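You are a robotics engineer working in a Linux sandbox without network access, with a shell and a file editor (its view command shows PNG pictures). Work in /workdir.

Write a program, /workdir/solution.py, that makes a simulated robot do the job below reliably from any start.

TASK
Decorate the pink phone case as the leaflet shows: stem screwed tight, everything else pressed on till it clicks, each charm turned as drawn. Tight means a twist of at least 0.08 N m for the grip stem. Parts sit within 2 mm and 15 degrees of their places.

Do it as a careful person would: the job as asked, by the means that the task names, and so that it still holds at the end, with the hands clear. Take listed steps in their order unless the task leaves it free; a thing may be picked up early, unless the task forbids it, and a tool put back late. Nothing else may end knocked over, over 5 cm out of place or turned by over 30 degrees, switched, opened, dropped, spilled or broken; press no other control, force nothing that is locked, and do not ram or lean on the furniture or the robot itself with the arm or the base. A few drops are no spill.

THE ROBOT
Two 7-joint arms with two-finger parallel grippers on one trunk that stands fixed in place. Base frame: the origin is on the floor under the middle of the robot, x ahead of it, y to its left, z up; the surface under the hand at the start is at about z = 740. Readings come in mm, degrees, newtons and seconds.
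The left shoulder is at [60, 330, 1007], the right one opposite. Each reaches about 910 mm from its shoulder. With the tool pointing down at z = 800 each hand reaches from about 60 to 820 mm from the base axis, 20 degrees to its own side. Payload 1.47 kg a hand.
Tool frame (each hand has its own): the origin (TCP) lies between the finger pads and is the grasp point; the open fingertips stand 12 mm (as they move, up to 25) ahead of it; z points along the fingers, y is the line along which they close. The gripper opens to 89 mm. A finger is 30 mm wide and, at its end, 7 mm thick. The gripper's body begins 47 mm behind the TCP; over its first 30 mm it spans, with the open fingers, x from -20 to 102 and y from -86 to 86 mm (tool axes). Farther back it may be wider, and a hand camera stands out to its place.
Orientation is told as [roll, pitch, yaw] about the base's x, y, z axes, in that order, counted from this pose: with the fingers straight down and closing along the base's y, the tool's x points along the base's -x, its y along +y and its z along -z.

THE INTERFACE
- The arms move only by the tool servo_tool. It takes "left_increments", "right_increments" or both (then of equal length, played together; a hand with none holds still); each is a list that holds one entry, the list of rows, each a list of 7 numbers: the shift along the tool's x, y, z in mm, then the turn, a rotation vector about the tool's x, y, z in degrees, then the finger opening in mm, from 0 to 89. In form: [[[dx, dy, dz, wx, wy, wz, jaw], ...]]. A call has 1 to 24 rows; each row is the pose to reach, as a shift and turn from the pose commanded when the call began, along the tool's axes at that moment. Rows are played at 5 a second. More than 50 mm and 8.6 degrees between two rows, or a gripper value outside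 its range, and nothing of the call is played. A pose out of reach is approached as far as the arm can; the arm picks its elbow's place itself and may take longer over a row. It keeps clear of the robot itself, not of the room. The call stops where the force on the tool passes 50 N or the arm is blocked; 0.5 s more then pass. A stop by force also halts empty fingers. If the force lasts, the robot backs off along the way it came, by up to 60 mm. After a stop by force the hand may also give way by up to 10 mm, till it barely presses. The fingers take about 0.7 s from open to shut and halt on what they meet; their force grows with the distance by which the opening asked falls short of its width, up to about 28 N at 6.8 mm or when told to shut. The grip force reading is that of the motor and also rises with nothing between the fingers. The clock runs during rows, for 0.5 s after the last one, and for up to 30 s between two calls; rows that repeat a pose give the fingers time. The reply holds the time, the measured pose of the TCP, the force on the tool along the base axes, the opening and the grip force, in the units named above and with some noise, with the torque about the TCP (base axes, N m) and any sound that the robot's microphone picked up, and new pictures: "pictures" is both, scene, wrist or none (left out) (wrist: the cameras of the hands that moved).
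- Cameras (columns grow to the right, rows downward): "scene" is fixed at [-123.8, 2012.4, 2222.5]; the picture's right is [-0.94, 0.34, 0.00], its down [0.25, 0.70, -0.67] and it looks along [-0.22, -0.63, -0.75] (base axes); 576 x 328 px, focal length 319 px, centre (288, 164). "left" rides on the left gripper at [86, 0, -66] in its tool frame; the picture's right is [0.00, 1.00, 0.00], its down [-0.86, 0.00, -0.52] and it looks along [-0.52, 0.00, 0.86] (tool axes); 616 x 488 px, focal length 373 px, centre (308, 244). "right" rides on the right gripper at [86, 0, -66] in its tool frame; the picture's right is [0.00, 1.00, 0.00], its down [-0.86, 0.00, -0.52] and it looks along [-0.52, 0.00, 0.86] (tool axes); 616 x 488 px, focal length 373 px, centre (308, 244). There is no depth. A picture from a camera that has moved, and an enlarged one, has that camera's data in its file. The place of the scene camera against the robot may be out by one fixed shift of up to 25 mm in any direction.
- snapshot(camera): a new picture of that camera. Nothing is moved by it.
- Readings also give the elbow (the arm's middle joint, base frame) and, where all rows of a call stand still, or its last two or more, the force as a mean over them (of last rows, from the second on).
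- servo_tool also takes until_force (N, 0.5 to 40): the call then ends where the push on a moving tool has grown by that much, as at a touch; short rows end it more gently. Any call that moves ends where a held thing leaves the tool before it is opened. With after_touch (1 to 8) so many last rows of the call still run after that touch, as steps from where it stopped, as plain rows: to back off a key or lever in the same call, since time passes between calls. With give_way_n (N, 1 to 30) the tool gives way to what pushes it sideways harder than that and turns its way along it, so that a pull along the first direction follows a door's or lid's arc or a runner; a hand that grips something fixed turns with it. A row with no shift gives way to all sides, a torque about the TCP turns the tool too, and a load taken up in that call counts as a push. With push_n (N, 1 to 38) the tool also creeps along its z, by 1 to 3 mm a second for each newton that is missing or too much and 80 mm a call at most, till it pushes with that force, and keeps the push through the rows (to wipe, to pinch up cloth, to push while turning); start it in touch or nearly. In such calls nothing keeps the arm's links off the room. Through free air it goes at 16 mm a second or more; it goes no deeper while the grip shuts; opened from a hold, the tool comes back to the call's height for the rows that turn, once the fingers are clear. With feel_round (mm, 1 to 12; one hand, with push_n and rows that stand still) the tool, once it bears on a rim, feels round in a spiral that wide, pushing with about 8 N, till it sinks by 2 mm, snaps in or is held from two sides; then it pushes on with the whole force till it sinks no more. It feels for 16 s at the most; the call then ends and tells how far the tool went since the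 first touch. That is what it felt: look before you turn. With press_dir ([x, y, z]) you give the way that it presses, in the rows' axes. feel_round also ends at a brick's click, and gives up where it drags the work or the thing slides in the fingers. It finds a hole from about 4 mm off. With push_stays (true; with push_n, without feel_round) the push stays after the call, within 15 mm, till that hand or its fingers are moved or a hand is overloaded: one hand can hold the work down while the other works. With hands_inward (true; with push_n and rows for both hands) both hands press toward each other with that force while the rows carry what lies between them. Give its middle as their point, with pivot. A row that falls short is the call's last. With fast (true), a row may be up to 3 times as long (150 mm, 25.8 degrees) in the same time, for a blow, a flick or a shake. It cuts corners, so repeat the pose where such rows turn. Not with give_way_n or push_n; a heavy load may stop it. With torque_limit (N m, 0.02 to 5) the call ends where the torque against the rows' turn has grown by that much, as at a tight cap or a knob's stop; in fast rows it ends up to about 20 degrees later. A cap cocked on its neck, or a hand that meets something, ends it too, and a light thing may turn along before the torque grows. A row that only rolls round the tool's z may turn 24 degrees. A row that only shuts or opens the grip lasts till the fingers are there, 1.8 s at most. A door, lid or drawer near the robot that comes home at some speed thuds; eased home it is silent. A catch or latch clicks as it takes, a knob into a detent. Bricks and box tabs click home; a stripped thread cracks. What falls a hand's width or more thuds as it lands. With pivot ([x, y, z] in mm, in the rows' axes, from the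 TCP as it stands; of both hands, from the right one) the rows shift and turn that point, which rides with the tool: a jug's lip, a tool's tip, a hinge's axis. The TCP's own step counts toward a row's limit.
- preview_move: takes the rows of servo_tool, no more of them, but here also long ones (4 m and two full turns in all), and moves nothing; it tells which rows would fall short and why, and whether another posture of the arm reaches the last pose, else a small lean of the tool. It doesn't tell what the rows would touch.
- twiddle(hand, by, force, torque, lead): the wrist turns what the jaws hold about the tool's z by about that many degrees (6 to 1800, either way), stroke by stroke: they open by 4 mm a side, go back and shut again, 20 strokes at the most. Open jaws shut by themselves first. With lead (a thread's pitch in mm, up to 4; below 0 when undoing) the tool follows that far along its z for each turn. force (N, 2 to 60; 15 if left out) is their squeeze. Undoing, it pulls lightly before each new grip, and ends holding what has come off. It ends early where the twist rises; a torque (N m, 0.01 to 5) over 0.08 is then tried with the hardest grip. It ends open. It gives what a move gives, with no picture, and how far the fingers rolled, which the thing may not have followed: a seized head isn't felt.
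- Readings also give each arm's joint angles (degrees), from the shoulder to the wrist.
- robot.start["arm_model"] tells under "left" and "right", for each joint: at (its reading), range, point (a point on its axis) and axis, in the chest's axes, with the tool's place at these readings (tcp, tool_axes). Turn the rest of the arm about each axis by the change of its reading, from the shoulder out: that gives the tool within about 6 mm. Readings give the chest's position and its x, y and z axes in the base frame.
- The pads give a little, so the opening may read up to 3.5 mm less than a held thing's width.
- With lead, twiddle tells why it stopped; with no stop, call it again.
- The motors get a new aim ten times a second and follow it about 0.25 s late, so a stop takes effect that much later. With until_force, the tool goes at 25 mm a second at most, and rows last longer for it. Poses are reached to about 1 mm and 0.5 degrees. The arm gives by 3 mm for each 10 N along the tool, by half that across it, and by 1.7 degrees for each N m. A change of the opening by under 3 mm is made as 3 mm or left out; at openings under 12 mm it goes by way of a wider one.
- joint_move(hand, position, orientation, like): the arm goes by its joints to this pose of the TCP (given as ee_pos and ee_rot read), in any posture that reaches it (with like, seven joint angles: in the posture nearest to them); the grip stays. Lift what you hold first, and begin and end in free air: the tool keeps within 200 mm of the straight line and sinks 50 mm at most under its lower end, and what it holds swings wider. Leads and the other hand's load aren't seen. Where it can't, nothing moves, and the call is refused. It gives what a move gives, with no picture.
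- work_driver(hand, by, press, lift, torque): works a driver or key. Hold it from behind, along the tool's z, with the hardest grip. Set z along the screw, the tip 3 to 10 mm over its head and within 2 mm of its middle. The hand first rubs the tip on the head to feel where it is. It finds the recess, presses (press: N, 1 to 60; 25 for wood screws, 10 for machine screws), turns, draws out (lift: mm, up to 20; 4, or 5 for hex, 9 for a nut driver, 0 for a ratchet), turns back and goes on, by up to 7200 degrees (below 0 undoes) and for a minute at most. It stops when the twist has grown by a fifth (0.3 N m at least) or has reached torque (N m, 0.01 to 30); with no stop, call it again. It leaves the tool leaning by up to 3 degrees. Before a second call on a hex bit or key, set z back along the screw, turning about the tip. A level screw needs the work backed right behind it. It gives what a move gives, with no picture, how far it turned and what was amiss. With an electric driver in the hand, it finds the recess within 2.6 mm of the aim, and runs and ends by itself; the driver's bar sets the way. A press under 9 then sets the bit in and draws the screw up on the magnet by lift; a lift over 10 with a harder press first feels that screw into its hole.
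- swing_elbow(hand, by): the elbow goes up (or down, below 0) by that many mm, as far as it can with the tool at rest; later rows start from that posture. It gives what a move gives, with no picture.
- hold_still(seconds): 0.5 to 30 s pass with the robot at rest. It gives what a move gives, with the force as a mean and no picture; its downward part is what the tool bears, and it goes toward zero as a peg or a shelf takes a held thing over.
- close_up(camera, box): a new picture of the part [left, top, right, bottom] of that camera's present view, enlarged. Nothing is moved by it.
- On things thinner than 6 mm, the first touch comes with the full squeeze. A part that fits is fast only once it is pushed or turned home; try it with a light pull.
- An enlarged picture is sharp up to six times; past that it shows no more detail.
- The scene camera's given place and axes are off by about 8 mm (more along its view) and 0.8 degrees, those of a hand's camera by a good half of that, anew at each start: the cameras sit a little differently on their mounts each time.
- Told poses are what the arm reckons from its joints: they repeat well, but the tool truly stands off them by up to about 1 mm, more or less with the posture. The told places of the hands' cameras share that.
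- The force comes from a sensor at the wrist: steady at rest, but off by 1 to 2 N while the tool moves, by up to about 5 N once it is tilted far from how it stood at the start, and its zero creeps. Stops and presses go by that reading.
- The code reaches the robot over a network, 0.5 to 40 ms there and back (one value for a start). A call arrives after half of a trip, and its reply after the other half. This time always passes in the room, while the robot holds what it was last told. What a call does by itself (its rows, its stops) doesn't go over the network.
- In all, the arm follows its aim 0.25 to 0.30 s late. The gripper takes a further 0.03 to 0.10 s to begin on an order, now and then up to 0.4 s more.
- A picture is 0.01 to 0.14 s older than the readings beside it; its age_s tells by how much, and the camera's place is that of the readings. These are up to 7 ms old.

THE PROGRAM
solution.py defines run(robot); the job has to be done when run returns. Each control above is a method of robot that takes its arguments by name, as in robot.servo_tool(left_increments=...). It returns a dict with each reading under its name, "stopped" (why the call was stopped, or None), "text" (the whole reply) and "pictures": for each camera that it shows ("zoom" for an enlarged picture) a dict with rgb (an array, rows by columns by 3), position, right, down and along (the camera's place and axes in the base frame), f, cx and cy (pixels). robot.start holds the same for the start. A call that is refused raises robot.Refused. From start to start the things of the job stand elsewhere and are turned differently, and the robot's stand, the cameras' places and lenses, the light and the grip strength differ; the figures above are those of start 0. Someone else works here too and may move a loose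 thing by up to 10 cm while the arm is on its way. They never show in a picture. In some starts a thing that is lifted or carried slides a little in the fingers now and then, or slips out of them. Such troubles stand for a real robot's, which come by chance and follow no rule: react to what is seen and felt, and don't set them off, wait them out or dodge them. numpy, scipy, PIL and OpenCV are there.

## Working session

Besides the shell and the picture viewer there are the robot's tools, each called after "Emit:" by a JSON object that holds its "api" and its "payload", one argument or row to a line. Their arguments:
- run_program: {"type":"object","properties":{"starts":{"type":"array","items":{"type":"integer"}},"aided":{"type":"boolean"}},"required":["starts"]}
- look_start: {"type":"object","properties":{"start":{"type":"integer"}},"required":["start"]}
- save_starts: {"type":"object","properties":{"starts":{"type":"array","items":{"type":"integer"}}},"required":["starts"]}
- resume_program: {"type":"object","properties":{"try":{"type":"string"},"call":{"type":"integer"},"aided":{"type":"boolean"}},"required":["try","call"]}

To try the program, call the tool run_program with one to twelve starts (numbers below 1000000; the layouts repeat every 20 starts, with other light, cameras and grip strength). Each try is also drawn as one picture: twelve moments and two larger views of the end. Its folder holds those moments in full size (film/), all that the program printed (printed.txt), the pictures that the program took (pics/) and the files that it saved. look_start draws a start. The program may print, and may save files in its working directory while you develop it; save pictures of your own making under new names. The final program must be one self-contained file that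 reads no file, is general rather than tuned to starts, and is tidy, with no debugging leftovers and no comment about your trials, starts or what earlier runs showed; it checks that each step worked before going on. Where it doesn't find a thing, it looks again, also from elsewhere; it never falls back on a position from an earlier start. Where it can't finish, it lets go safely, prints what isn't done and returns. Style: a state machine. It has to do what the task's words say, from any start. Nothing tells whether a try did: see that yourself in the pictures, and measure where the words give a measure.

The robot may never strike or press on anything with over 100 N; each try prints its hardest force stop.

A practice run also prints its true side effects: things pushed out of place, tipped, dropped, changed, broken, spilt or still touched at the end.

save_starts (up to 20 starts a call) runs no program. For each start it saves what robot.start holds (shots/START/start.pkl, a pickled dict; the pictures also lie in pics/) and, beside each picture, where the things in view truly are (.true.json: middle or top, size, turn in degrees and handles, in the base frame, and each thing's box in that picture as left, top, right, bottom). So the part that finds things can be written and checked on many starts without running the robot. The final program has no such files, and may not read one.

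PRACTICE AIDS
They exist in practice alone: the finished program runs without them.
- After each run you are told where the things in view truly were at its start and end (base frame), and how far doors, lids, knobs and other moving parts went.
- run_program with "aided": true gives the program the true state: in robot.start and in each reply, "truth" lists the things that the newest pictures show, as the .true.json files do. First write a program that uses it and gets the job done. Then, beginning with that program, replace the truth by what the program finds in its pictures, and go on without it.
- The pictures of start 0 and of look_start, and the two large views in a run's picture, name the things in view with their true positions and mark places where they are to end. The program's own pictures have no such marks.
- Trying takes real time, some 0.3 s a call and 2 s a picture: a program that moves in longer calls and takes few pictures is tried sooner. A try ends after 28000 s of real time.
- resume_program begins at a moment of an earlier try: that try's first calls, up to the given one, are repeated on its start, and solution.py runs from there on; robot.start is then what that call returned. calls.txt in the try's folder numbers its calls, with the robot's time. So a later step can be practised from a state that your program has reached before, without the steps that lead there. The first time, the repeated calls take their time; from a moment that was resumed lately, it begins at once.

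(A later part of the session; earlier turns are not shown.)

```bash
cd /workdir; cat src/50_fit.py src/60_bench.py
```

```text
# ---------------------------------------------------------------- finding a part's pose in pictures

def ramp(x, width):
    return np.clip(x / width, -1, 1)


def evidence(part, colours):
    """For each pixel: 1 where it has the part's colour, 0.5 if washed out by glare, 0 in doubt, -1 where it has not."""
    hue, saturation, value = np.moveaxis(cv2.cvtColor(colours + 0.008, cv2.COLOR_RGB2HSV), -1, 0)
    if part.colour is None:
        pale = ramp(0.24 - saturation, 0.05)
        bright = max(np.percentile(np.where(pale > 0, value, 0), 99), 0.4)
        return np.minimum(pale, ramp(value / bright - 0.4, 0.08)).astype(np.float32)
    middle, spread, least = part.colour
    stray = np.abs(wrap(hue - middle))
    golden = (hue - 27) / 10 + (saturation - 0.43) / 0.2
    rich = ramp(saturation - least, 0.05)
    if part.name == "guard":
        rich = np.minimum(rich, ramp(golden - 1.1, 0.3))
    wood = (np.abs(hue - 25) < 11) & (saturation > 0.3) & (golden < 0.9)
    pink = (np.abs(hue - 340) < 10) & (np.abs(saturation - 0.39) < 0.11)
    grey = (saturation < 0.16) & (value < 0.55)
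    foreign = (stray > spread + (50 if middle > 100 else 12)) & ((saturation > 0.25) | (value < 0.55))
    doubt = ~(wood | pink | grey | foreign)
    washed = doubt & (stray < 0.7 * spread) & (saturation > 0.55 * least)
    return np.maximum(np.minimum(ramp(spread - stray, 3.0), rich), doubt + 0.5 * washed - 1.0).astype(np.float32)


class Sight:
    """A view, prepared for one part that is expected near a point."""

    def __init__(self, view, part, near):
        self.view, self.scale = view, view.scale(near)
        self.step = max(0.1, 0.8 / self.scale)
        self.colours = view.colours(max(0.7, 0.1 * self.scale))
        self.grain = np.median(np.linalg.norm(np.diff(self.colours[::4], axis=1), axis=2)) * 2 * self.step * self.scale
        self.evidence = evidence(part, view.colours(max(0.7, 0.16 * self.scale)))
        radius = part.shape.radius * self.scale
        self.blobs = [self.pick_blob(self.evidence > least, view.project(near), radius) for least in (0.7, 0.2, -0.3)]
        self.blob = self.blobs[0] if len(self.blobs[0]) > 60 * self.scale ** 2 else self.blobs[1]
        slope = np.hypot(*(np.linalg.norm(cv2.Sobel(self.colours, -1, *way), axis=2) for way in ((1, 0), (0, 1))))
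        self.lines = self.contrast(slope * self.step * self.scale / 4, self.colours) > 1.6

    def contrast(self, change, colours):
        """A change of colour over two steps, as a multiple of what shading and grain would give."""
        return change / np.hypot(0.02 * np.linalg.norm(colours, axis=2), 2.2 * self.grain + 0.002)

    def pick_blob(self, mask, expected, radius):
        """The pixels of the patch in the mask that is largest and nearest."""
        mask = cv2.morphologyEx(mask.astype(np.uint8), cv2.MORPH_OPEN, np.ones((int(0.35 * self.scale) * 2 + 1,) * 2))
        joined = cv2.morphologyEx(mask, cv2.MORPH_CLOSE, np.ones((int(0.6 * self.scale) * 2 + 1,) * 2))
        count, labels, stats, centres = cv2.connectedComponentsWithStats(joined)
        if count < 2:
            return np.zeros((0, 2), int)
        worth = np.sqrt(stats[1:, cv2.CC_STAT_AREA]) / (1 + (np.linalg.norm(centres[1:] - expected, axis=1) / radius) ** 2)
        return np.argwhere((labels == 1 + worth.argmax()) & (mask > 0))[:, ::-1]

    def tangent_planes(self, blob):
        """Outward normals of planes through the camera that touch the blob."""
        ways = polygon(1.0, 20)
        hull = cv2.convexHull(blob.astype(np.int32))[:, 0]
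        tips = hull[(hull @ ways.T).argmax(0)]
        normals = unit(np.cross(self.view.rays(tips + ways[:, ::-1] * [-1, 1]), self.view.rays(tips)))
        return normals[self.view.shows(tips, 3)]

    def match(self, shape, pose, reach):
        """For each visible edge point: its place, the way across, how far off the picture's edge is, and its weight."""
        points, across, lengths, outer = shape.visible(pose.inverse(self.view.camera.p))
        points, across = pose(points), across @ pose.R.T
        keep = self.view.shows(self.view.project(points), 3)
        points, across, lengths, outer = points[keep], across[keep], lengths[keep], outer[keep]
        if not keep.any():
            return points, across, lengths, lengths, lengths, outer
        step = self.step
        offsets = step * np.arange(-int(reach / step) - 4, int(reach / step) + 5)
        grid = points[:, None] + offsets[:, None] * across[:, None]
        along = 0.25 * unit(np.cross(across, points - self.view.camera.p))[:, None]
        colours = (self.view.sample(self.colours, grid + along) + self.view.sample(self.colours, grid - along)) / 2
        belief = self.view.sample(self.evidence, grid)
        change = np.linalg.norm(colours[:, 4:-2] - colours[:, 2:-4], axis=2)
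        before, peak, after = change[:, :-2], change[:, 1:-1], change[:, 2:]
        contrast = self.contrast(peak, colours[:, 4:-4])
        support = contrast ** 2 / (contrast ** 2 + 1) * ((peak >= before) & (peak >= after))
        border = 0.5 + 0.25 * (belief[:, :-8] - belief[:, 8:])
        support *= np.where(outer[:, None], np.minimum(1, 0.1 + 1.2 * border), 0.75 + 0.25 * np.minimum(belief[:, :-8], belief[:, 8:]))
        best = (support + 0.2 * np.tanh(contrast / 8) * (support > 0) - 0.25 * (offsets[4:-4] / reach) ** 2).argmax(1)
        before, peak, after, support = (a[np.arange(len(best)), best] for a in (before, peak, after, support))
        finer = np.clip(0.5 * (after - before) / np.maximum(2 * peak - before - after, 1e-6), -0.5, 0.5)
        return points, across, offsets[4:-4][best] + step * finer, support, lengths, outer

    def mismatch(self, shape, pose):
        """Areas in mm2: of the blob that the shape leaves out plus the background that it covers, and of the shape."""
        cell = 1.0 * self.scale
        size = (self.view.size / cell).astype(int)
        inside, blob = np.zeros((2, size[1], size[0]), bool)
        for image, pixels in ((inside, self.view.project(pose(shape.bulk))), (blob, self.blob)):
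            columns, rows = ((pixels[self.view.shows(pixels)] + 0.5) * size / self.view.size).astype(int).T
            image[rows, columns] = True
        belief = cv2.resize(self.evidence, tuple(size), interpolation=cv2.INTER_AREA)
        return (blob & ~inside & (belief > 0.5)).sum() + (inside & (belief < -0.9)).sum() * 0.5, inside.sum()

    def unexplained(self, shape, pose):
        """The area in mm2 of lines in the picture that lie on the shape, away from all its edges."""
        canvas = np.zeros(self.lines.shape, np.uint8)
        cv2.fillConvexPoly(canvas, cv2.convexHull(self.view.project(pose(shape.corners)).astype(np.int32)), 1)
        for pixel in self.view.project(pose(shape.visible(pose.inverse(self.view.camera.p))[0])).astype(int):
            cv2.circle(canvas, pixel.tolist(), int(1.1 * self.scale), 0, -1)
        return (self.lines & (canvas > 0) & (self.evidence > -0.3)).sum() / self.scale ** 2


class Fit:
    """A pose of a part, drawn onto the edges of the sights and scored.
    A prior is a pose, the axes in which it is held, and its spreads: three turns and three shifts."""

    def __init__(self, part, sights, pose, prior=None, reaches=(2.0, 1.5, 1.0, 0.7, 0.5, 0.4, 0.4)):
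        self.pose, self.slack = pose, np.zeros((len(sights), 3))
        for reach in reaches:
            self.refine(part.shape, sights, reach, prior)
        self.score = found = length = wrong = area = 0.0
        for sight, slack in zip(sights, self.slack):
            _, _, offsets, support, lengths, outer = sight.match(part.shape, self.pose.shifted(slack), 0.4)
            support = support / (1 + (offsets / 0.4) ** 4)
            amiss, covered = sight.mismatch(part.shape, self.pose.shifted(slack))
            self.score += lengths @ (support - 0.35) - 0.5 * amiss - 10 * slack @ slack
            self.score -= 2 * sight.unexplained(part.shape, self.pose.shifted(slack))
            found, length, wrong, area = found + lengths @ (support * outer), length + lengths @ outer, wrong + amiss, area + covered
        self.outline, self.amiss = found / max(length, 1), wrong / max(area, 1)
        self.good = self.outline > 0.62 and self.amiss < 0.2

    def refine(self, shape, sights, reach, prior):
        size = 6 + self.slack.size
        normal = np.diag([30.0] * 3 + [0.3] * 3 + [1 / 0.3 ** 2 if len(sights) > 1 else 1e6] * self.slack.size)
        right = -normal @ np.r_[np.zeros(6), self.slack.ravel()]
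        for k, sight in enumerate(sights):
            points, across, offsets, support, lengths, outer = sight.match(shape, self.pose.shifted(self.slack[k]), reach)
            weights = support * lengths * np.where(outer, 1, 0.5) / (1 + (2 * offsets / reach) ** 2) / 0.3 ** 2
            rows = np.zeros((len(points), size))
            rows[:, :3], rows[:, 3:6], rows[:, 6 + 3 * k:9 + 3 * k] = np.cross(points - self.pose.p, across), across, across
            normal += rows.T * weights @ rows
            right += rows.T @ (weights * offsets)
        if prior:
            expected, axes, spreads = prior
            for at, miss, spread in ((slice(0, 3), np.radians(turn_of(expected.R @ self.pose.R.T)), np.radians(spreads[:3])),
                                     (slice(3, 6), expected.p - self.pose.p, np.array(spreads[3:]))):
                stiffness = axes / spread ** 2 @ axes.T
                normal[at, at] += stiffness
                right[at] += stiffness @ miss
        step = np.linalg.solve(normal, right)
        self.pose = Pose(turn(np.degrees(step[:3])) @ self.pose.R, self.pose.p + step[3:6])
        self.slack += step[6:].reshape(-1, 3)


def postures(part):
    """Turns of a part that cover all the ways in which it can lie, and the tilt of each."""
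    axes = [(tilt, swing(UP, spin(way) @ turn([tilt, 0, 0]) @ UP)) for tilt in (0, 12, 25, 40, 57, 74, 90, 107, 125, 143, 162, 180)
            for way in np.arange(0, 360, 360 / max(1, round(30 * math.sin(math.radians(tilt)))))]
    spins = np.array([spin(angle) for angle in np.arange(0, 360 / part.symmetry, 6)] if part.symmetry else [np.eye(3)])
    return np.vstack([R @ spins for _, R in axes]), np.repeat([tilt for tilt, _ in axes], len(spins))


def guesses(part, sights, blobs):
    """Poses whose hulls suit the blobs: the best few for each class of tilt."""
    planes = [sight.tangent_planes(blob) for sight, blob in zip(sights, blobs)]
    normals = np.vstack(planes)
    if min(map(len, planes)) < 8:
        return []
    levels = np.concatenate([plane @ sight.view.camera.p for plane, sight in zip(planes, sights)])
    turns, tilts = postures(part)
    room = levels - np.array([(normal @ turns @ part.shape.corners.T).max(1) for normal in normals]).T
    weights = np.ones_like(room)
    for _ in range(3):
        normal = np.einsum("ak,ki,kj->aij", weights, normals, normals, optimize=True) + 1e-9 * np.eye(3)
        places = np.linalg.solve(normal, (weights * room @ normals)[..., None])[..., 0]
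        misses = room - places @ normals.T
        weights = 1 / (1 + (misses / 0.7) ** 2)
    costs = np.log1p((misses / 0.7) ** 2).mean(1)
    poses = []
    for low, high in ((0, 0), (1, 60), (61, 110), (111, 179), (180, 180)):
        left = np.where((tilts >= low) & (tilts <= high), costs, np.inf)
        for _ in range(2):
            k = left.argmin()
            if left[k] < costs.min() + 0.45:
                poses.append(Pose(turns[k], places[k]))
            left[np.einsum("aij,ij->a", turns, turns[k]) > 1 + 2 * math.cos(math.radians(28))] = np.inf
    return poses


def locate(part, sights):
    """The best fit of a part to two or more sights, or None."""
    sights = [sight for sight in sights if len(sight.blob) > 30 * sight.scale ** 2]
    if len(sights) < 2:
        return None
    fits = []
    for blobs in zip(*(sight.blobs for sight in sights)):
        if min(map(len, blobs)) > 100:
            fits += [Fit(part, sights, pose) for pose in guesses(part, sights, blobs)]
    return max(fits, key=lambda fit: fit.score + 4 * (fit.pose.tilt < 45), default=None)


# ---------------------------------------------------------------- what stands on the table

JIG_SIZE, JIG_HEIGHT = np.array([120.0, 204.0]), 16.0
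TRAY_SIZE, TRAY_HEIGHT = np.array([90.0, 140.0]), 12.0
LEAFLET_DEPTH, LEAFLET_HEIGHT = 185.0, 265.0


class Block:
    """A convex obstacle round some points: twelve walls, the first two along the axes given, and a top."""

    def __init__(self, points, axes=np.eye(3), slope=None):
        self.normals = np.vstack([np.c_[polygon(1.0, 12, heading(axes[:, 0])), np.zeros(12)], UP, UP if slope is None else slope])
        self.levels = (np.asarray(points) @ self.normals.T).max(0)

    @classmethod
    def box(cls, pose, size):
        return cls(pose(np.array([(1, 1, 0), (-1, 1, 0), (-1, -1, 0), (1, -1, 0)]) * [*size, 0] / 2), pose.R)

    @classmethod
    def post(cls, top, radius):
        return cls(top + np.c_[polygon(radius, 12), np.zeros(12)])

    def distance(self, points):
        return (points @ self.normals.T - self.levels).max(-1)


def finger_free(view):
    """Where in a whole picture the wide-open fingers are sure not to be."""
    rows, columns = np.indices(view.rgb.shape[:2])
    return (rows < view.centre[1] + 0.13 * view.f) | (np.abs(columns - view.centre[0]) < 0.28 * view.f)


def paper_outlines(view, table):
    """The outlines of large white sheets."""
    _, saturation, value = np.moveaxis(cv2.cvtColor(view.colours(0.8), cv2.COLOR_RGB2HSV), -1, 0)
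    white = cv2.morphologyEx(((saturation < 0.22) & (value > 0.45)).astype(np.uint8), cv2.MORPH_CLOSE, np.ones((5, 5)))
    return [outline for outline in outlines(white)[:6]
            if cv2.contourArea(view.on_level(cv2.convexHull(outline)[:, 0], table)[:, :2].astype(np.float32)) > 4000]


def leaflet_block(view, outline, table):
    """The leaning leaflet behind the straight foot of this outline, or None."""
    points = view.on_level(outline[view.shows(outline, 3)], table)
    points = points[np.linalg.norm(points - view.camera.p, axis=1) < 900]
    best = (0, None, None)
    for yaw in np.arange(-45, 45, 0.5):
        depths = points @ spin(yaw)[:, 0]
        if len(depths) > 40:
            foot = np.percentile(depths, 4)
            best = max(best, ((np.abs(depths - foot) < 2.5).sum(), yaw, foot), key=lambda line: line[0])
    count, yaw, foot = best
    if count < 40:
        return None
    axes = spin(yaw)
    span = (points @ axes)[np.abs(points @ axes[:, 0] - foot) < 4, 1]
    corners = [(foot - 6 + depth, side, table + height) for side in (span.min() - 5, span.max() + 5)
               for depth, height in ((0, 0), (LEAFLET_DEPTH, LEAFLET_HEIGHT), (LEAFLET_DEPTH + 30, 0))]
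    return Block(corners @ axes.T, axes, axes @ unit([-LEAFLET_HEIGHT, 0, LEAFLET_DEPTH]))


def patches(view, part, table):
    """Patches of the part's colour that lie off the papers: (place, ray to it, area in mm2, mean evidence)."""
    belief = evidence(part, view.colours(0.7))
    mask = (belief > 0.2).astype(np.uint8)
    for outline in paper_outlines(view, table):
        cv2.fillConvexPoly(mask, cv2.convexHull(outline), 0)
    count, labels, stats, centres = cv2.connectedComponentsWithStats(cv2.morphologyEx(mask, cv2.MORPH_OPEN, np.ones((2, 2))))
    found = []
    for k in np.flatnonzero(stats[1:, cv2.CC_STAT_AREA] > 20) + 1:
        place = view.on_level(centres[k] - 0.5, table + 12)
        area = stats[k, cv2.CC_STAT_AREA] / view.scale(place) ** 2 / np.linalg.norm(view.rays(centres[k]))
        if np.linalg.norm(place - view.camera.p) < 750 and place[0] > 120:
            found.append((place, unit(place - view.camera.p), area, belief[labels == k].mean()))
    return found


class Bench:
    """What is known of the table: the case, the fixed obstacles, and where the parts are or may be."""

    def __init__(self, case, parts):
        self.case, self.parts = case, parts
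        self.leaflets, self.trays, self.spares = [], [], []
        self.spots = {part: [] for part in parts}
        self.poses, self.seated = {}, []

    @property
    def table(self):
        return self.case.p[2] - CASE_ABOVE_TABLE

    def see_leaflets(self, views):
        blocks = [leaflet_block(view, outline, self.table) for view in views for outline in paper_outlines(view, self.table)]
        self.leaflets = [block for block in blocks if block]

    def see_trays(self, views):
        level = self.table + TRAY_HEIGHT
        grid = np.moveaxis(np.mgrid[150:950:2.0, -650:650:2.0, level:level + 1][..., 0], 0, -1)
        dark, seen = np.zeros((2, *grid.shape[:2]))
        for view in views:
            _, saturation, value = np.moveaxis(cv2.cvtColor(view.colours(0.8), cv2.COLOR_RGB2HSV), -1, 0)
            shown = view.shows(view.project(grid)) * view.sample(finger_free(view).astype(np.float32), grid)
            dark += shown * view.sample(((value < 0.5) & (saturation < 0.28)).astype(np.float32), grid)
            seen += shown
        self.trays = []
        for outline in outlines(dark > 0.55 * seen + 0.01)[:12]:
            centre, size, yaw = cv2.minAreaRect(grid[outline[:, 1], outline[:, 0], :2].astype(np.float32))
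            if np.abs(sorted(size) / TRAY_SIZE - 1).max() < 0.25:
                self.trays.append(Block.box(Pose(spin(yaw), [*centre, level]), size))

    def likely_spots(self, views, part):
        """The places in these views where the part may lie, the likeliest first."""
        groups = []
        for view in views:
            for patch in patches(view, part, self.table):
                group = next((group for group in groups if np.linalg.norm(group[0][0] - patch[0]) < 16), None)
                if group is None:
                    groups.append([patch])
                else:
                    group.append(patch)
        rated = []
        for group in groups:
            places, rays, areas, beliefs = map(np.array, zip(*group))
            pulls = np.eye(3) - 0.97 * rays[:, None] * rays[..., None]
            place = np.linalg.solve(pulls.sum(0), np.einsum("aij,aj->i", pulls, places))
            odd = np.abs(np.log(areas / (1.25 * part.footprint))).min()
            if odd < 1.3:
                rated.append((odd - beliefs.max() - 0.1 * min(len(group), 3) + np.linalg.norm(place - self.case.p) / 600, place))
        return [place for _, place in sorted(rated, key=lambda pair: pair[0])]

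    def see_all(self, views):
        self.see_leaflets(views)
        self.see_trays(views)
        self.spots = {part: self.likely_spots(views, part) for part in self.parts}
        white = self.spots[self.parts[0]]
        self.spares = [place for place in white[1:] if any(tray.distance(place - 30 * UP) < 8 for tray in self.trays)]

    def seat(self, part):
        return Pose(self.case.R, self.case(part.seat))

    def near_seat(self, part, pose, sideways, above):
        miss = pose.p - self.case(part.seat)
        return pose.tilt < 15 and math.hypot(*miss[:2]) < sideways and miss[2] < above

    def twist(self, part, pose):
        """By how many degrees the part is turned otherwise than drawn."""
        return abs(wrap(heading(pose.R[:, 0]) - heading(self.case.R[:, 0]), 360 / part.symmetry)) if part.symmetry else 0.0

    def free_spots(self, part):
        """Points on the table in front of the case with room for the part, the roomiest first."""
        blocks = self.blocks(without=part)[1:]
        spots = [self.case.p + (x, y, -CASE_ABOVE_TABLE) for x in (-150, -180) for y in range(-120, 121, 40)]
        rated = [(min(45, *(block.distance(spot) for block in blocks)) - 0.03 * abs(spot[1]), spot) for spot in spots]
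        return [spot for room, spot in sorted(rated, key=lambda pair: -pair[0]) if room > part.span + 8]

    def blocks(self, without=None):
        """All obstacles but one part."""
        blocks = [Block.box(Pose(np.eye(3), [0, 0, self.table]), (9000, 9000)), Block.box(self.case, CASE_SIZE),
                  Block.box(self.case.raised(JIG_HEIGHT - CASE_ABOVE_TABLE), JIG_SIZE), *self.trays, *self.leaflets]
        blocks += [Block.post(place + 9 * UP, 11) for place in self.spares]
        for part in self.parts:
            pose = self.seat(part) if part in self.seated else self.poses.get(part)
            if part is not without and pose:
                blocks += [Block(pose(corners), pose.R) for corners in part.shape.pieces]
            elif part is not without and self.spots[part]:
                blocks.append(Block.post(self.spots[part][0] + (part.height + 2) * UP, part.span + 1))
        return blocks
```

```bash
cd /workdir; cat src/70_plan.py
```

```text
# ---------------------------------------------------------------- choosing grips and ways

PICK_MARGIN = 4.0
RELEASE_MARGIN = 2.5
PITCHES = (0, -5, 5, -10, 10, -16, 16, -23, 23, -30, 30)
DEPTHS = (1.5, 0.8, 0.0, -0.8)
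SHIFTS = (0, -4, 4, -7, 7, -10, 10)
PICK_STANCES = ((0, 0), (20, 0), (-15, 0), (-28, 0), (0, 10), (0, -10), (0, 20), (0, -20))
PUT_STANCES = ((-28, 0), (20, 0), (35, 0), (50, 0), (0, 25), (0, -25), (0, 45), (0, -45))


@functools.lru_cache(maxsize=256)
def hand_points(narrow, wide):
    """Points round the hand, in tool axes, while its opening goes from narrow to wide."""
    tip, half = fingertip(narrow), wide / 2
    profile = [(narrow / 2, tip), (half + 2, tip), (half + 7, tip), (half + 9.5, tip - 3.5), (half + 12, tip - 7),
               (half + 14, tip - 11), (half + 20, tip - 20), (half + 32, tip - 38)]
    body = [(x, 58 + 0.4 * wide, -39) for x in (-28, 40, 110)] + [(-28, 0, -39), (122, 30, -45), (-68, 50, -90),
                                                                   (-60, 60, -200), (60, 60, -200)]
    half_hand = np.array([(x, y, z) for x in np.linspace(-15, 15, 7) for y, z in profile] + body)
    return np.vstack([half_hand, half_hand * [1, -1, 1]])


class Room:
    """Tells how far points stay from a set of blocks; height counts double, as it is known better."""

    def __init__(self, blocks):
        double = np.array([1.0] * 12 + [2.0, 2.0])
        self.normals = np.vstack([block.normals * double[:, None] for block in blocks]).T
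        self.levels = np.concatenate([block.levels * double for block in blocks])

    def __call__(self, points):
        return (points @ self.normals - self.levels).reshape(len(points), -1, 14).max(2).min()


class Grip:
    """A way to hold a part: the tool's pose in the part's frame, the width between the pads, how much less that
    may turn out to be, the opening with which the fingers come, and their lean and roll for putting it down."""

    def __init__(self, tool, width, give, opening, stance=(0, 0), on_stub=False):
        self.tool, self.width, self.give, self.opening, self.stance, self.on_stub = tool, width, give, opening, stance, on_stub
        self.picking = tool(hand_points(width, opening))
        self.placing = tool(hand_points(width, width + 2 * RELEASE_MARGIN))


def pinch(points):
    """Pads that close along y on these points: the point between them, their distance, and how far their contacts are askew."""
    across = points[:, 1]
    near, far = points[across < across.min() + 0.4], points[across > across.max() - 0.4]
    middle = (near.mean(0) + far.mean(0)) / 2
    askew = np.maximum(0, np.maximum(near.min(0) - far.max(0), far.min(0) - near.max(0)))
    return np.array([middle[0], (across.min() + across.max()) / 2, middle[2]]), np.ptp(across), math.hypot(askew[0], askew[2])


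def head_grips(part, pitches=PITCHES, depths=DEPTHS):
    """The ways to hold a part's head that are fit for seating it, as (cost, grip), the surest first."""
    choices = sorted((2.5 * (part.name == "heart") * k + 0.12 * abs(pitch) + 0.02 * shift ** 2 + 1.2 * (1.5 - depth),
                      closing + flip - 90, pitch, shift, depth)
                     for k, (closing, play) in enumerate(part.grips) for flip in ((0, 180) if part.symmetry % 2 else (0,))
                     for pitch in ((0,) if part.name == "stem" else pitches) for shift in SHIFTS if abs(shift) <= play
                     for depth in depths if part.waist + depth > 3)
    for cost, yaw, pitch, shift, depth in choices:
        middle, width, _ = pinch(part.shape.pieces[0] @ spin(yaw))
        R = tool_axes(yaw, pitch)
        tool = Pose(R, spin(yaw) @ middle - R @ [shift, 0, fingertip(width) - depth])
        yield cost, Grip(tool, width, 2.0, width + 2 * PICK_MARGIN, (pitch, 0))


def awkwardness(part, ups):
    """For each of these upward directions in the part's frame: how hard it is to take once it has toppled to rest."""
    arms, rests = part.shape.bulk.mean(0) - part.shape.corners, ups
    for _ in range(120):
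        lowest = arms[(rests @ arms.T).argmax(1)]
        rests = unit(rests - 0.02 * unit(lowest - rests * (lowest * rests).sum(1, keepdims=True)))
    tilts, falls = np.degrees(np.arccos(np.clip([rests[:, 2], (rests * ups).sum(1)], -1, 1)))
    return np.interp(tilts, [0, 37, 43, 60, 160, 175], [0, 2, 8, 15, 15, 5]) + 0.09 * falls


def loose_grips(part, pose, attempt):
    """The ways to take a part however it lies, as (cost, grip). Those that can put it down more handily come first;
    their order varies more with each attempt."""
    choices, dice = [], np.random.default_rng(attempt)
    for yaw in range(0, 360, 10):
        whim = dice.uniform(0, min(attempt / 3, 4))
        for pick in PICK_STANCES:
            R, puts = pose.R.T @ tool_axes(yaw, *pick), (pick, *PUT_STANCES)
            outcomes = awkwardness(part, unit([R @ tool_axes(0, *put)[2] + 0.2 * pose.R[2] for put in puts]))
            points = part.shape.points @ R
            for tip in np.arange(points[:, 2].min() + 5, points[:, 2].max(), 1.25 + part.span / 30):
                middle, width, askew = pinch(points[points[:, 2] < tip - 1])
                wedge = width - np.ptp(points[points[:, 2] < tip - 3, 1])
                cost = whim + 14 * askew / width + 4 * wedge + 0.05 * math.hypot(*pick)
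                choices += [(cost + outcome + 0.01 * math.hypot(*put) + 0.015 * shift ** 2, R, width,
                             (middle[0] - shift, middle[1], tip - fingertip(width)), put)
                            for put, outcome in zip(puts, outcomes) for shift in (*SHIFTS, -12, 12)
                            if wedge < 1 and (put is pick or outcome < outcomes[0] - 1)]
    for cost, R, width, place, put in sorted(choices, key=lambda choice: choice[0]):
        yield cost, Grip(Pose(R, R @ place), width, 0.4 * width, width + 2 * PICK_MARGIN, put)


def stub_grips(part):
    """The ways to hold a part from below as (cost, grip). Round parts are held crosswise to their head's grip."""
    width, level = part.stub
    closings = (0,) if part.name == "guard" else range(0, 360 // part.symmetry, 15) if part.symmetry else (90,)
    for shift in (0, -4, 4, -8, 8, -11, 11):
        for closing in closings:
            R = spin(closing - 90)
            tool = Pose(R, R @ [-shift, 0, level - 0.3 - fingertip(width)])
            yield 0.012 * shift ** 2, Grip(tool, width, 2.5, width + (3.6 if part.name == "guard" else 6), on_stub=True)


class Plan:
    """A hand, its grip, the part's poses where it is taken and where it is brought, and the state that follows there."""

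    def __init__(self, hand, grip, source, target, then):
        self.hand, self.grip, self.source, self.target, self.then = hand, grip, source, target, then
        self.retries = 0


def sites(hand, room, grip, points, poses):
    """The poses of a part at which the hand can hold it, each as (cost, winding of the last joint, pose)."""
    found = []
    for pose in poses:
        tool, clearance = pose @ grip.tool, room(pose(points))
        if clearance > 1.0 and hand.reaches(tool) and hand.reaches(tool.raised(45)):
            length, winding, _ = hand.posture(tool)
            strain = 0.004 * max(0, length - 450) + 0.02 * max(0, abs(winding - 180) - 125)
            found.append((0.4 * max(0, 5 - clearance) ** 2 + strain, winding, pose))
    return found


def plan_move(room, hands, grips, sources, targets, then, limit):
    """The best plan that takes a part from one of the sources to one of targets(hand, grip), or None."""
    best = None
    for cost, grip in grips:
        if cost > limit:
            break
        for hand in hands:
            picks = sites(hand, room, grip, grip.picking, sources)
            puts = sites(hand, room, grip, grip.placing, targets(hand, grip)) if picks else []
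            for pick_cost, wound, pick in picks:
                for put_cost, unwound, put in puts:
                    total = cost + pick_cost + put_cost + 0.003 * abs(wound - unwound)
                    if total < limit:
                        limit, best = total, Plan(hand, grip, pick, put, then)
    return best


def route(hand, room, goal, load):
    """The lowest way up, across and down to the goal that keeps the hand and its load clear, or None.
    A load is carried gently."""
    here = hand.command
    points = np.vstack([hand_points(min(hand.gap, hand.jaw, 40), max(hand.gap, hand.jaw)), *load])
    for lift in (0, 10, 20, 35, 50, 70, 100, 140, 190, 250, 320):
        level = min(here.p[2], goal.p[2]) + lift
        corners = [here, *(pose.raised(max(level - pose.p[2], 0)) for pose in (here, goal)), goal]
        across = hand.path(corners[1], corners[2], 8)
        if all(room(pose(points)) > 20 and hand.posture(pose)[0] < ARM_LENGTH for pose in across):
            legs = [hand.path(a, b, 12 if load else step) for a, b, step in zip(corners, corners[1:], (20, 36, 20))
                    if np.linalg.norm(a.p - b.p) > 1 or b is corners[2]]
            return [pose for leg in legs for pose in leg + leg[-1:]]
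    return None
```

```bash
cd /workdir; cat src/80_job.py
```

```text
# ---------------------------------------------------------------- the job

HOVER = 30.0
HANDOVER_HEIGHT = 150.0
TRIES_PER_PART = 24
RETRIES_PER_HOLD = 2
STEM_PITCH = 1.25
STEM_TORQUE = 0.14


class Job:
    """The state machine. Each state is a method that returns the next one; Trouble leads to recover."""

    def __init__(self, robot):
        self.robot, self.sounds, latest = robot, set(), dict(robot.start)
        self.hands = [Hand(robot, side, latest, self.sounds) for side in ("left", "right")]
        self.parts = leaflet_parts()
        self.bench = self.hand = self.part = self.plan = None
        self.tries, self.firm, self.doubted = 0, False, set()

    def run(self):
        state = self.survey
        while state:
            try:
                state = state()
            except (Trouble, self.robot.Refused) as trouble:
                print(f"{self.part.name if self.part else 'case'}: {trouble}")
                state = self.recover

    @property
    def home(self):
        """Whether the part at hand has clicked or been found firm."""
        return self.firm or "snap" in self.sounds

    # ---- moving about

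    def other(self, hand):
        return self.hands[hand is self.hands[0]]

    def room(self):
        return Room(self.bench.blocks(without=self.part if any(hand.held for hand in self.hands) else None))

    def can_stand(self, hand, room, pose):
        return hand.reaches(pose) and room(pose(hand_points(40, WIDE_OPEN))) > 25

    def travel(self, hand, goal):
        """Brings the hand to the goal, clear of all things on the table."""
        hand.parked = False
        hand.raise_elbow()
        way = route(hand, self.room(), goal, [hand.held(self.part.shape.corners)] if hand.held else [])
        stopped = hand.follow(way) if way else "there is no free way"
        if stopped:
            raise Trouble(stopped)
        hand.settle(goal, 1.5)
        if np.linalg.norm(hand.pose.p - goal.p) > 6:
            raise Trouble("the hand fell short of its goal")

    def park(self, hand):
        if not hand.parked:
            place = np.array([340, hand.sign * 400, TABLE_HEIGHT + 280])
            pose = Pose(tool_axes(heading(place - hand.shoulder) + np.clip(hand.winding(hand.pose), 100, 260)), place)
            hand.jaw = WIDE_OPEN
            try:
                self.travel(hand, pose)
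            finally:
                if hand.pose.p[2] > TABLE_HEIGHT + 220:
                    hand.straighten(pose)
            hand.parked = True

    def go(self, hand, goal):
        """Makes this hand the one at work and brings it to the goal, after the other has made way."""
        self.park(self.other(hand))
        self.hand = hand
        self.travel(hand, goal)

    # ---- getting to know the bench

    def survey(self):
        pictures = []
        for x, y, z, lean in ((340, 190, 360, 0), (430, 130, 380, -12), (250, 130, 380, 6), (380, 330, 400, -6)):
            for hand in self.hands:
                hand.straighten(Pose(tool_axes(0, lean), [x, hand.sign * y, TABLE_HEIGHT + z]))
                pictures.append((hand, hand.look()))
            case = next(filter(None, (spot_case(view) for _, view in pictures)), None)
            if case and len(pictures) >= 4:
                break
        else:
            raise Trouble("it is nowhere to be seen")
        self.bench = Bench(case, self.parts)
        for hand, view in pictures:
            view.gains = np.float32(white_balance(view, case))
        self.bench.see_leaflets([view for _, view in pictures])
        for hand in self.hands:
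            self.calibrate(hand)
        for hand, view in pictures:
            view.camera, view.gains = view.tool @ hand.mount, np.float32(hand.gains)
        self.bench.see_all([view for _, view in pictures])
        return self.choose

    def calibrate(self, hand):
        """Finds how the hand's camera sits on its mount, from the case's holes seen from several sides."""
        case, sightings, error = self.bench.case, [], None
        for yaw, lean, offset, distance in ((20, 0, (0, -40), 230), (20, 15, (0, 50), 200), (90, 0, (0, 0), 180),
                                            (90, -12, (-30, 0), 230), (160, 0, (0, 0), 220), (160, 15, (-50, 0), 200)):
            pose = hand.viewpoint(case.p + (*offset, 0), tool_axes(hand.sign * yaw, lean), distance)
            poses = (pose.shifted(back * unit((hand.shoulder - pose.p) * [1, 1, 0])) for back in range(0, 120, 10))
            pose = next((pose for pose in poses if self.can_stand(hand, self.room(), pose)), None)
            if pose:
                self.go(hand, pose)
                view = hand.look()
                holes = spot_holes(view, spot_case(view) or case, 13)
                if len(holes) >= 4:
                    sightings.append((view, holes))
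                    hand.mount, case, error = calibrate(sightings, case)
        if len(sightings) < 4 or error > 0.5:
            raise Trouble(f"the {hand.side} camera could not be calibrated")
        hand.case = self.bench.case = case
        hand.gains = np.median([white_balance(view, case) for view, _ in sightings], axis=0)

    def see_case(self, hand, aim):
        """Brings the case's pose up to date from its free holes; those near the aim count most."""
        view, case = hand.look(), hand.case
        holes = spot_holes(view, case, 5, [name for name in HOLES if name not in (part.name for part in self.bench.seated)])
        if holes:
            places = np.array([case(place) for place, _ in holes])
            shifts = view.on_level([pixel for _, pixel in holes], case.p[2]) - places
            spreads = 0.1 + np.linalg.norm(places - aim, axis=1, keepdims=True) / 150

            def residuals(x):
                return np.r_[((np.cross(UP, places - aim) * math.radians(x[2]) + (x[0], x[1], 0) - shifts) / spreads).ravel(), x[2] / 0.4]

            x = least_squares(residuals, np.zeros(3), loss="soft_l1").x
            hand.case = Pose(spin(x[2]) @ case.R, aim + (x[0], x[1], 0) + spin(x[2]) @ (case.p - aim))
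        self.bench.case = hand.case

    # ---- finding a part

    def choose(self):
        if "pop" in self.sounds:
            self.doubt_neighbours()
        self.part = next((part for part in self.parts if part not in self.bench.seated), None)
        self.tries, self.firm = 0, False
        self.sounds.clear()
        return self.find if self.part else self.finish

    def doubt_neighbours(self):
        """Something has come loose: puts the pressed-on parts near the last one back on the list."""
        bench = self.bench
        for part in bench.seated[1:]:
            if np.linalg.norm(part.seat - self.part.seat) < 55 and part not in self.doubted:
                self.doubted.add(part)
                bench.seated.remove(part)
                bench.poses[part], bench.spots[part] = bench.seat(part), [bench.seat(part)(part.shape.middle)]

    def find(self):
        part, bench = self.part, self.bench
        self.tries += 1
        if self.tries > TRIES_PER_PART:
            return self.finish
        for attempt in range(4):
            if attempt:
                self.search(attempt)
            for spot in bench.spots[part][:attempt + 1]:
                pose = self.inspect(spot)
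                if pose:
                    bench.poses[part], bench.spots[part] = pose, [pose(part.shape.middle)]
                    return self.decide
        raise Trouble("it is nowhere to be seen")

    def search(self, attempt):
        """Takes new pictures of the table, first round the part's last place, then all over."""
        bench, part = self.bench, self.part
        bench.poses.pop(part, None)
        last = [(spot + (x, y, 0), 0) for spot in bench.spots[part][:1] for x, y in ((-60, -70), (30, 70))]
        grid = [(bench.case.p + (x, y, 0), 0 if attempt == 2 else 70) for y in (280, 0, -280) for x in (-130, 110)]
        views = []
        for point, yaw in last if attempt == 1 and last else grid:
            hand = min(self.hands, key=lambda hand: np.linalg.norm(hand.shoulder - point) - 120 * (hand is self.hand))
            yaw = heading(point - hand.shoulder) + hand.sign * (35 + yaw)
            poses = (hand.viewpoint(point, tool_axes(yaw, lean), 370, -8) for lean in (15, 5, -5, -15, -25))
            pose = next((pose for pose in poses if self.can_stand(hand, self.room(), pose)), None)
            if pose:
                hand.jaw = WIDE_OPEN
                self.go(hand, pose)
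                views.append(hand.look())
        bench.spots[part] = bench.likely_spots(views, part)

    def viewpoints(self, spot, avoid):
        """A hand and two poses from which its camera sees the spot from left and right, at a yaw not yet used."""
        room, choices = self.room(), []
        for hand in self.hands:
            for winding in range(30, 331, 20):
                yaw = heading(spot - hand.shoulder) + winding
                for lean in (6, -6, -18, -30):
                    poses = [hand.viewpoint(spot, tool_axes(yaw, lean), 175, -12, right) for right in (-20, 20)]
                    if all(abs(wrap(yaw - used)) > 55 for used in avoid) and all(self.can_stand(hand, room, pose) for pose in poses):
                        cost = np.linalg.norm(hand.shoulder - spot) - 4 * lean + 0.5 * abs(winding - hand.winding(hand.pose))
                        choices.append((cost, hand, yaw, sorted(poses, key=lambda pose: np.linalg.norm(pose.p - hand.pose.p))))
                        break
        return min(choices, key=lambda choice: choice[0])[1:] if choices else (None, None, [])

    def inspect(self, spot):
        """The part's pose, if close pictures show it at this spot."""
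        part, sights, yaws, fit = self.part, [], [], None
        for _ in range(2):
            hand, yaw, poses = self.viewpoints(spot, yaws)
            yaws.append(yaw)
            for pose in poses:
                hand.jaw = WIDE_OPEN
                self.go(hand, pose)
                sight = Sight(hand.look_at(spot, part.shape.radius + 14), part, spot)
                if len(sight.blob) < 30 * sight.scale ** 2 and not sights:
                    return None
                if not sights:
                    spot = sight.view.on_level(sight.blob.mean(0), spot[2])
                sights.append(sight)
            fit = locate(part, sights)
            if not poses or not fit or fit.outline < 0.45 or (fit.good and fit.pose.tilt < 50):
                break
        return fit.pose if fit and fit.good else None

    # ---- deciding how to take it

    def decide(self):
        part, bench = self.part, self.bench
        pose = bench.poses[part]
        if bench.near_seat(part, pose, 4.5, 2.5) and bench.twist(part, pose) < 11:
            if self.home:
                return self.accept
            if part in self.doubted:
                return self.tamp
        for way in (UP, -UP):
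            if angle_between(pose.R[:, 2], way) < 5:
                pose = Pose(swing(pose.R[:, 2], way) @ pose.R, pose.p)
        room, sources = Room(bench.blocks(without=part)), part.twins(pose, 5)
        self.plan = (pose.tilt < 65 and plan_move(room, self.hands, head_grips(part), sources, self.seats, self.gauge, 14)
                     or pose.tilt > 140 and plan_move(room, self.hands, stub_grips(part), sources, self.offers, self.hand_over, 14)
                     or plan_move(room, self.hands, loose_grips(part, pose, self.tries), [pose], self.rests, self.set_down, 45))
        if not self.plan:
            raise Trouble("there is no way to take it")
        in_place = self.plan.then == self.gauge and bench.near_seat(part, pose, 4.5, part.reach + 2)
        return self.reseat if in_place and (self.home or self.tries % 4) else self.pick

    def seats(self, hand, grip):
        """The poses in which the part sits as drawn."""
        return self.part.twins(self.bench.seat(self.part))

    def rests(self, hand, grip):
        """Poses in which the part, so held, may be put down on the table."""
        turns = [tool_axes(yaw, *grip.stance) @ grip.tool.R.T for yaw in range(0, 360, 30)]
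        return [Pose(R, spot + (3 - (self.part.shape.corners @ R[2]).min()) * UP)
                for spot in self.bench.free_spots(self.part)[:2] for R in turns]

    def offers(self, hand, grip):
        """Poses in which this hand holds the part's head out to the other."""
        bench = self.bench
        station = [max(bench.case.p[0] - 130, 410), bench.case.p[1] / 2, bench.table + HANDOVER_HEIGHT]
        return [Pose(swing(UP, [0, -hand.sign, 0]) @ spin(roll), station) for roll in range(0, 360, 30)]

    # ---- taking and carrying it

    def approach(self):
        hand, grip = self.plan.hand, self.plan.grip
        tool = self.plan.source @ grip.tool
        hand.jaw = grip.opening
        self.go(hand, tool.shifted(-HOVER * tool.R[:, 2]))
        self.grasp(self.plan, np.eye(3))

    def grasp(self, plan, axes):
        """Looks at the part once more, goes in and closes. Its place along the last of the axes is taken as known."""
        part, hand, grip = self.part, plan.hand, plan.grip
        middle = plan.source(part.shape.middle)
        sight = Sight(hand.look_at(middle, part.shape.radius + 8), part, middle)
        fit = Fit(part, [sight], plan.source, (plan.source, axes, (0.5, 0.5, 3, 3, 3, 0.05)))
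        if fit.outline < 0.5 or fit.amiss > 0.35:
            raise Trouble("it is no longer where it was")
        source = Pose(plan.source.R, fit.pose.p)
        tool = source @ grip.tool
        along = tool.R[:, 2]
        near = tool.shifted(-4 * grip.on_stub * along)
        if hand.move(near, 6, until_force=6):
            raise Trouble("the fingers met something on the way")
        hand.settle(near)
        if grip.on_stub and hand.touch(tool.shifted(2.5 * along)):
            source = source.shifted(along * (along @ (hand.pose.p - tool.p)))
        hand.set_jaw(0)
        if not -grip.give < hand.gap - grip.width < 2:
            raise Trouble("the fingers did not close on it as planned")
        hand.held = hand.pose.inverse @ source

    def pick(self):
        self.approach()
        return self.carry

    def carry(self):
        hand, plan = self.hand, self.plan
        self.bench.poses.pop(self.part, None)
        stopped = hand.move(hand.command.raised(12), 4, until_force=6)
        if stopped:
            raise Trouble(stopped)
        self.firm = False
        self.sounds.discard("snap")
        self.go(hand, (plan.target @ plan.grip.tool).raised(HOVER + self.part.shape.radius / 2))
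        return plan.then

    def hand_over(self):
        """The other hand takes the part by its head, which leaves it upright in the fingers."""
        giver, taker = self.hand, self.other(self.hand)
        grips, sources = list(head_grips(self.part, (0,), DEPTHS[1:])), self.part.twins(giver.pose @ giver.held, 180)
        plan = (plan_move(self.room(), [taker], grips, sources, self.seats, self.gauge, 14)
                or plan_move(self.room(), [taker], grips, sources, self.rests, self.set_down, 14))
        if not plan:
            raise Trouble("the other hand cannot take it")
        tool = plan.source @ plan.grip.tool
        taker.jaw, leaving = plan.grip.opening, taker
        try:
            self.travel(taker, tool.shifted(-3 * HOVER * tool.R[:, 2]))
            taker.move(tool.shifted(-HOVER * tool.R[:, 2]), 15)
            self.grasp(plan, plan.source.R)
            self.hand, self.plan, leaving = taker, plan, giver
        finally:
            leaving.let_go(6)
            leaving.withdraw(80, 0)
        self.park(giver)
        return self.carry

    def put_aside(self):
        hand, grip = self.hand, self.plan.grip
        places = sites(hand, self.room(), grip, grip.placing, self.rests(hand, grip))
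        if not places:
            raise Trouble("there is no place to put it down")
        self.plan = Plan(hand, grip, None, min(places, key=lambda place: place[0])[2], self.set_down)
        return self.carry

    def set_down(self):
        hand = self.hand
        self.lower(self.plan.target @ hand.held.inverse)
        self.bench.spots[self.part] = [(hand.pose @ hand.held)(self.part.shape.middle)]
        hand.let_go(RELEASE_MARGIN)
        hand.withdraw()
        return self.find

    # ---- fitting it

    def aim(self):
        """The part's seat, turned as planned, and as the hand last saw the case."""
        seat = Pose(self.hand.case.R, self.hand.case(self.part.seat))
        if not self.part.symmetry:
            return Pose(self.plan.target.R, seat.p)
        return max(self.part.twins(seat), key=lambda twin: twin.R[:, 0] @ self.plan.target.R[:, 0])

    def see_stem(self):
        hand, stem = self.hand, self.parts[0]
        seat = Pose(hand.case.R, hand.case(stem.seat))
        fit = Fit(stem, [Sight(hand.look_at(seat.p + 10 * UP, 26), stem, seat.p)], seat, (seat, np.eye(3), (0.1, 0.1, 1, 3, 3, 0.05)))
        if fit.outline > 0.4:
            hand.case = hand.case.shifted((fit.pose.p - seat.p) * [1, 1, 0])

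    def see_hold(self):
        """Finds how the part sits in the fingers; it can slide along them, and turn about their closing line."""
        part, hand = self.part, self.hand
        expected = hand.pose @ hand.held
        sight = Sight(hand.look_at(expected(part.shape.middle), part.shape.radius + 8), part, expected.p)
        axes = spin(heading(hand.pose.R[:, 1]) - 90)
        prior = expected, axes, (1.5, 5, 2, 5, 1, 0.05)
        fit = max((Fit(part, [sight], expected.shifted(shift * axes[:, 0]), prior) for shift in (0, -2.5, 2.5, -5, 5)),
                  key=lambda fit: fit.score)
        if fit.outline < 0.4:
            raise Trouble("it is not in the fingers as it should be")
        pitch = turn_of(fit.pose.R @ expected.R.T) @ axes[:, 1]
        hand.held = hand.pose.inverse @ Pose(turn(pitch * (abs(pitch) > 6) * axes[:, 1]) @ expected.R, fit.pose.p)

    def line_up(self):
        """Looks at the seat and at the part in the fingers. Returns the tool's pose that would join them."""
        hand = self.hand
        if self.part.name == "disc":
            self.see_stem()
        else:
            self.see_case(hand, self.aim().p)
        self.see_hold()
        tool = self.aim() @ hand.held.inverse
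        if self.room()(tool.raised(2)(hand_points(hand.gap, hand.gap + 3))) < 0:
            self.plan.retries = RETRIES_PER_HOLD
            raise Trouble("it has slid too far in the fingers")
        return tool

    def lower(self, tool):
        """Lowers the held part toward this pose of the tool till it touches."""
        hand = self.hand
        stopped = hand.move(tool.raised(7), 8, until_force=6)
        if not stopped:
            hand.settle(tool.raised(7))
            hand.touch(tool.raised(-8))
        if not hand.holding:
            raise Trouble("it slipped out of the fingers")

    def height(self):
        """How far the held part is above its seat."""
        return (self.hand.pose @ self.hand.held).p[2] - self.aim().p[2]

    def gauge(self):
        """Touches down beside the seat, which tells how low the part hangs in the fingers."""
        hand, part = self.hand, self.part
        beside = 5.5 * math.copysign(1, part.seat[0]) * hand.case.R[:, 0] + part.reach * UP
        self.lower(self.line_up().shifted(beside))
        hand.held = hand.pose.inverse @ (hand.pose @ hand.held).raised(part.reach - self.height())
        hand.move(hand.command.raised(10), 5)
        hand.move((self.aim() @ hand.held.inverse).raised(HOVER))
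        return self.insert

    def insert(self):
        self.lower(self.line_up())
        return self.screw if self.part.name == "stem" else self.press_home

    def reseat(self):
        """Takes hold of a part that already sits in its seat, and turns it as drawn."""
        self.approach()
        hand = self.hand
        hand.move(Pose(self.aim().R, (hand.pose @ hand.held).p) @ hand.held.inverse, 2, until_force=8)
        return self.screw if self.part.name == "stem" else self.release if self.home else self.press_home

    def press_home(self):
        hand, entered = self.hand, self.part.reach - 1.6
        hand.press(6)
        if self.height() > entered:
            hand.push(10, feel_round=3)
        if self.height() > entered and not self.home:
            raise Trouble("it does not go into its seat")
        for force in (17, 25):
            if not self.home:
                hand.press(force)
        return self.release

    def screw(self):
        hand = self.hand
        axis = hand.held.p
        for _ in range(2):
            hand.push(5, range(8, 97, 8), pivot=axis.tolist(), torque_limit=STEM_TORQUE)
        centre = hand.pose(axis)
        self.bench.spots[self.part] = [centre + self.part.shape.middle]
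        hand.let_go(PICK_MARGIN)
        hand.settle(Pose(hand.command.R, [*centre[:2], hand.pose.p[2]]))
        for _ in range(4):
            reply = hand.note(self.robot.twiddle(hand=hand.side, by=360, force=20, torque=STEM_TORQUE, lead=STEM_PITCH))
            hand.relax()
            if "torque asked for" in reply["text"]:
                self.firm = True
                return self.release
        raise Trouble("it does not get tight")

    def release(self):
        self.hand.let_go(RELEASE_MARGIN)
        self.hand.withdraw()
        return self.check

    def check(self):
        part, hand, bench = self.part, self.hand, self.bench
        hand.set_jaw(WIDE_OPEN)
        self.see_case(hand, bench.seat(part).p)
        seat = bench.seat(part)
        bench.poses[part], bench.spots[part] = seat, [seat(part.shape.middle)]
        sight = Sight(hand.look_at(seat.p, part.shape.radius + 10), part, seat.p)
        prior = seat, np.eye(3), (1, 1, 10, 3, 3, 0.05)
        fit = max((Fit(part, [sight], seat.shifted((x, y, 0)), prior) for x, y in [(0, 0), *polygon(2.5, 4)]), key=lambda fit: fit.score)
        if fit.outline < 0.5 or not bench.near_seat(part, fit.pose, 4, 1) or bench.twist(part, fit.pose) > 10:
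            raise Trouble("it does not look as drawn")
        return self.accept if self.home else self.tamp

    def tamp(self):
        """Presses the part home with the shut fingertips."""
        part, bench = self.part, self.bench
        top, room = bench.seat(part).p + part.height * UP, Room(bench.blocks(without=part))
        choices = []
        for hand in self.hands:
            for lean in (0, -8, 8, -16, 16):
                for R in (tool_axes(yaw, lean) for yaw in range(0, 360, 15)):
                    pose = Pose(R, top - fingertip(0) * R[:, 2])
                    if hand.reaches(pose.raised(HOVER)):
                        detour = 2 * (hand is not self.hand) + 0.01 * angle_between(R[:, 0], hand.pose.R[:, 0])
                        choices.append((0.3 * abs(lean) + detour - min(room(pose(hand_points(0, 0))), 6), hand, pose))
        _, hand, pose = min(choices, key=lambda choice: choice[0])
        hand.jaw = 0
        self.go(hand, pose.raised(HOVER))
        hand.move(pose.raised(6), 8, until_force=6)
        hand.settle(pose.raised(6))
        hand.touch(pose.raised(-4))
        hand.press(32)
        hand.withdraw()
        self.firm = part in self.doubted
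        if not self.home:
            raise Trouble("it would not click home")
        return self.check

    def accept(self):
        self.bench.seated.append(self.part)
        return self.choose

    # ---- endings

    def recover(self):
        """Frees the hand. With the part still in the fingers, tries again or puts it aside; else looks afresh."""
        self.tries += 1
        hand = self.hand
        if self.tries > TRIES_PER_PART + 4:
            return self.finish
        if hand and not hand.parked:
            hand.relax()
            if hand.holding and not hand.withdraw(4, 20):
                self.plan.retries += 1
                return self.put_aside if self.plan.retries > RETRIES_PER_HOLD else self.carry
            if hand.held:
                self.bench.spots[self.part] = [np.array([*hand.pose.p[:2], self.bench.table + 15])]
            hand.let_go(RELEASE_MARGIN)
            hand.withdraw()
        return self.find if self.part else self.survey

    def finish(self):
        for hand in self.hands if self.bench else ():
            try:
                if hand.holding:
                    hand.move(hand.command.raised(-250), 8, until_force=3)
                    hand.let_go(RELEASE_MARGIN)
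                    hand.withdraw()
                self.park(hand)
            except (Trouble, self.robot.Refused) as trouble:
                print(f"parking: {trouble}")
        left = [part.name for part in self.parts if not self.bench or part not in self.bench.seated]
        print("Not done: " + ", ".join(left) if left else "The case is decorated.")
        return None


def run(robot):
    Job(robot).run()
```

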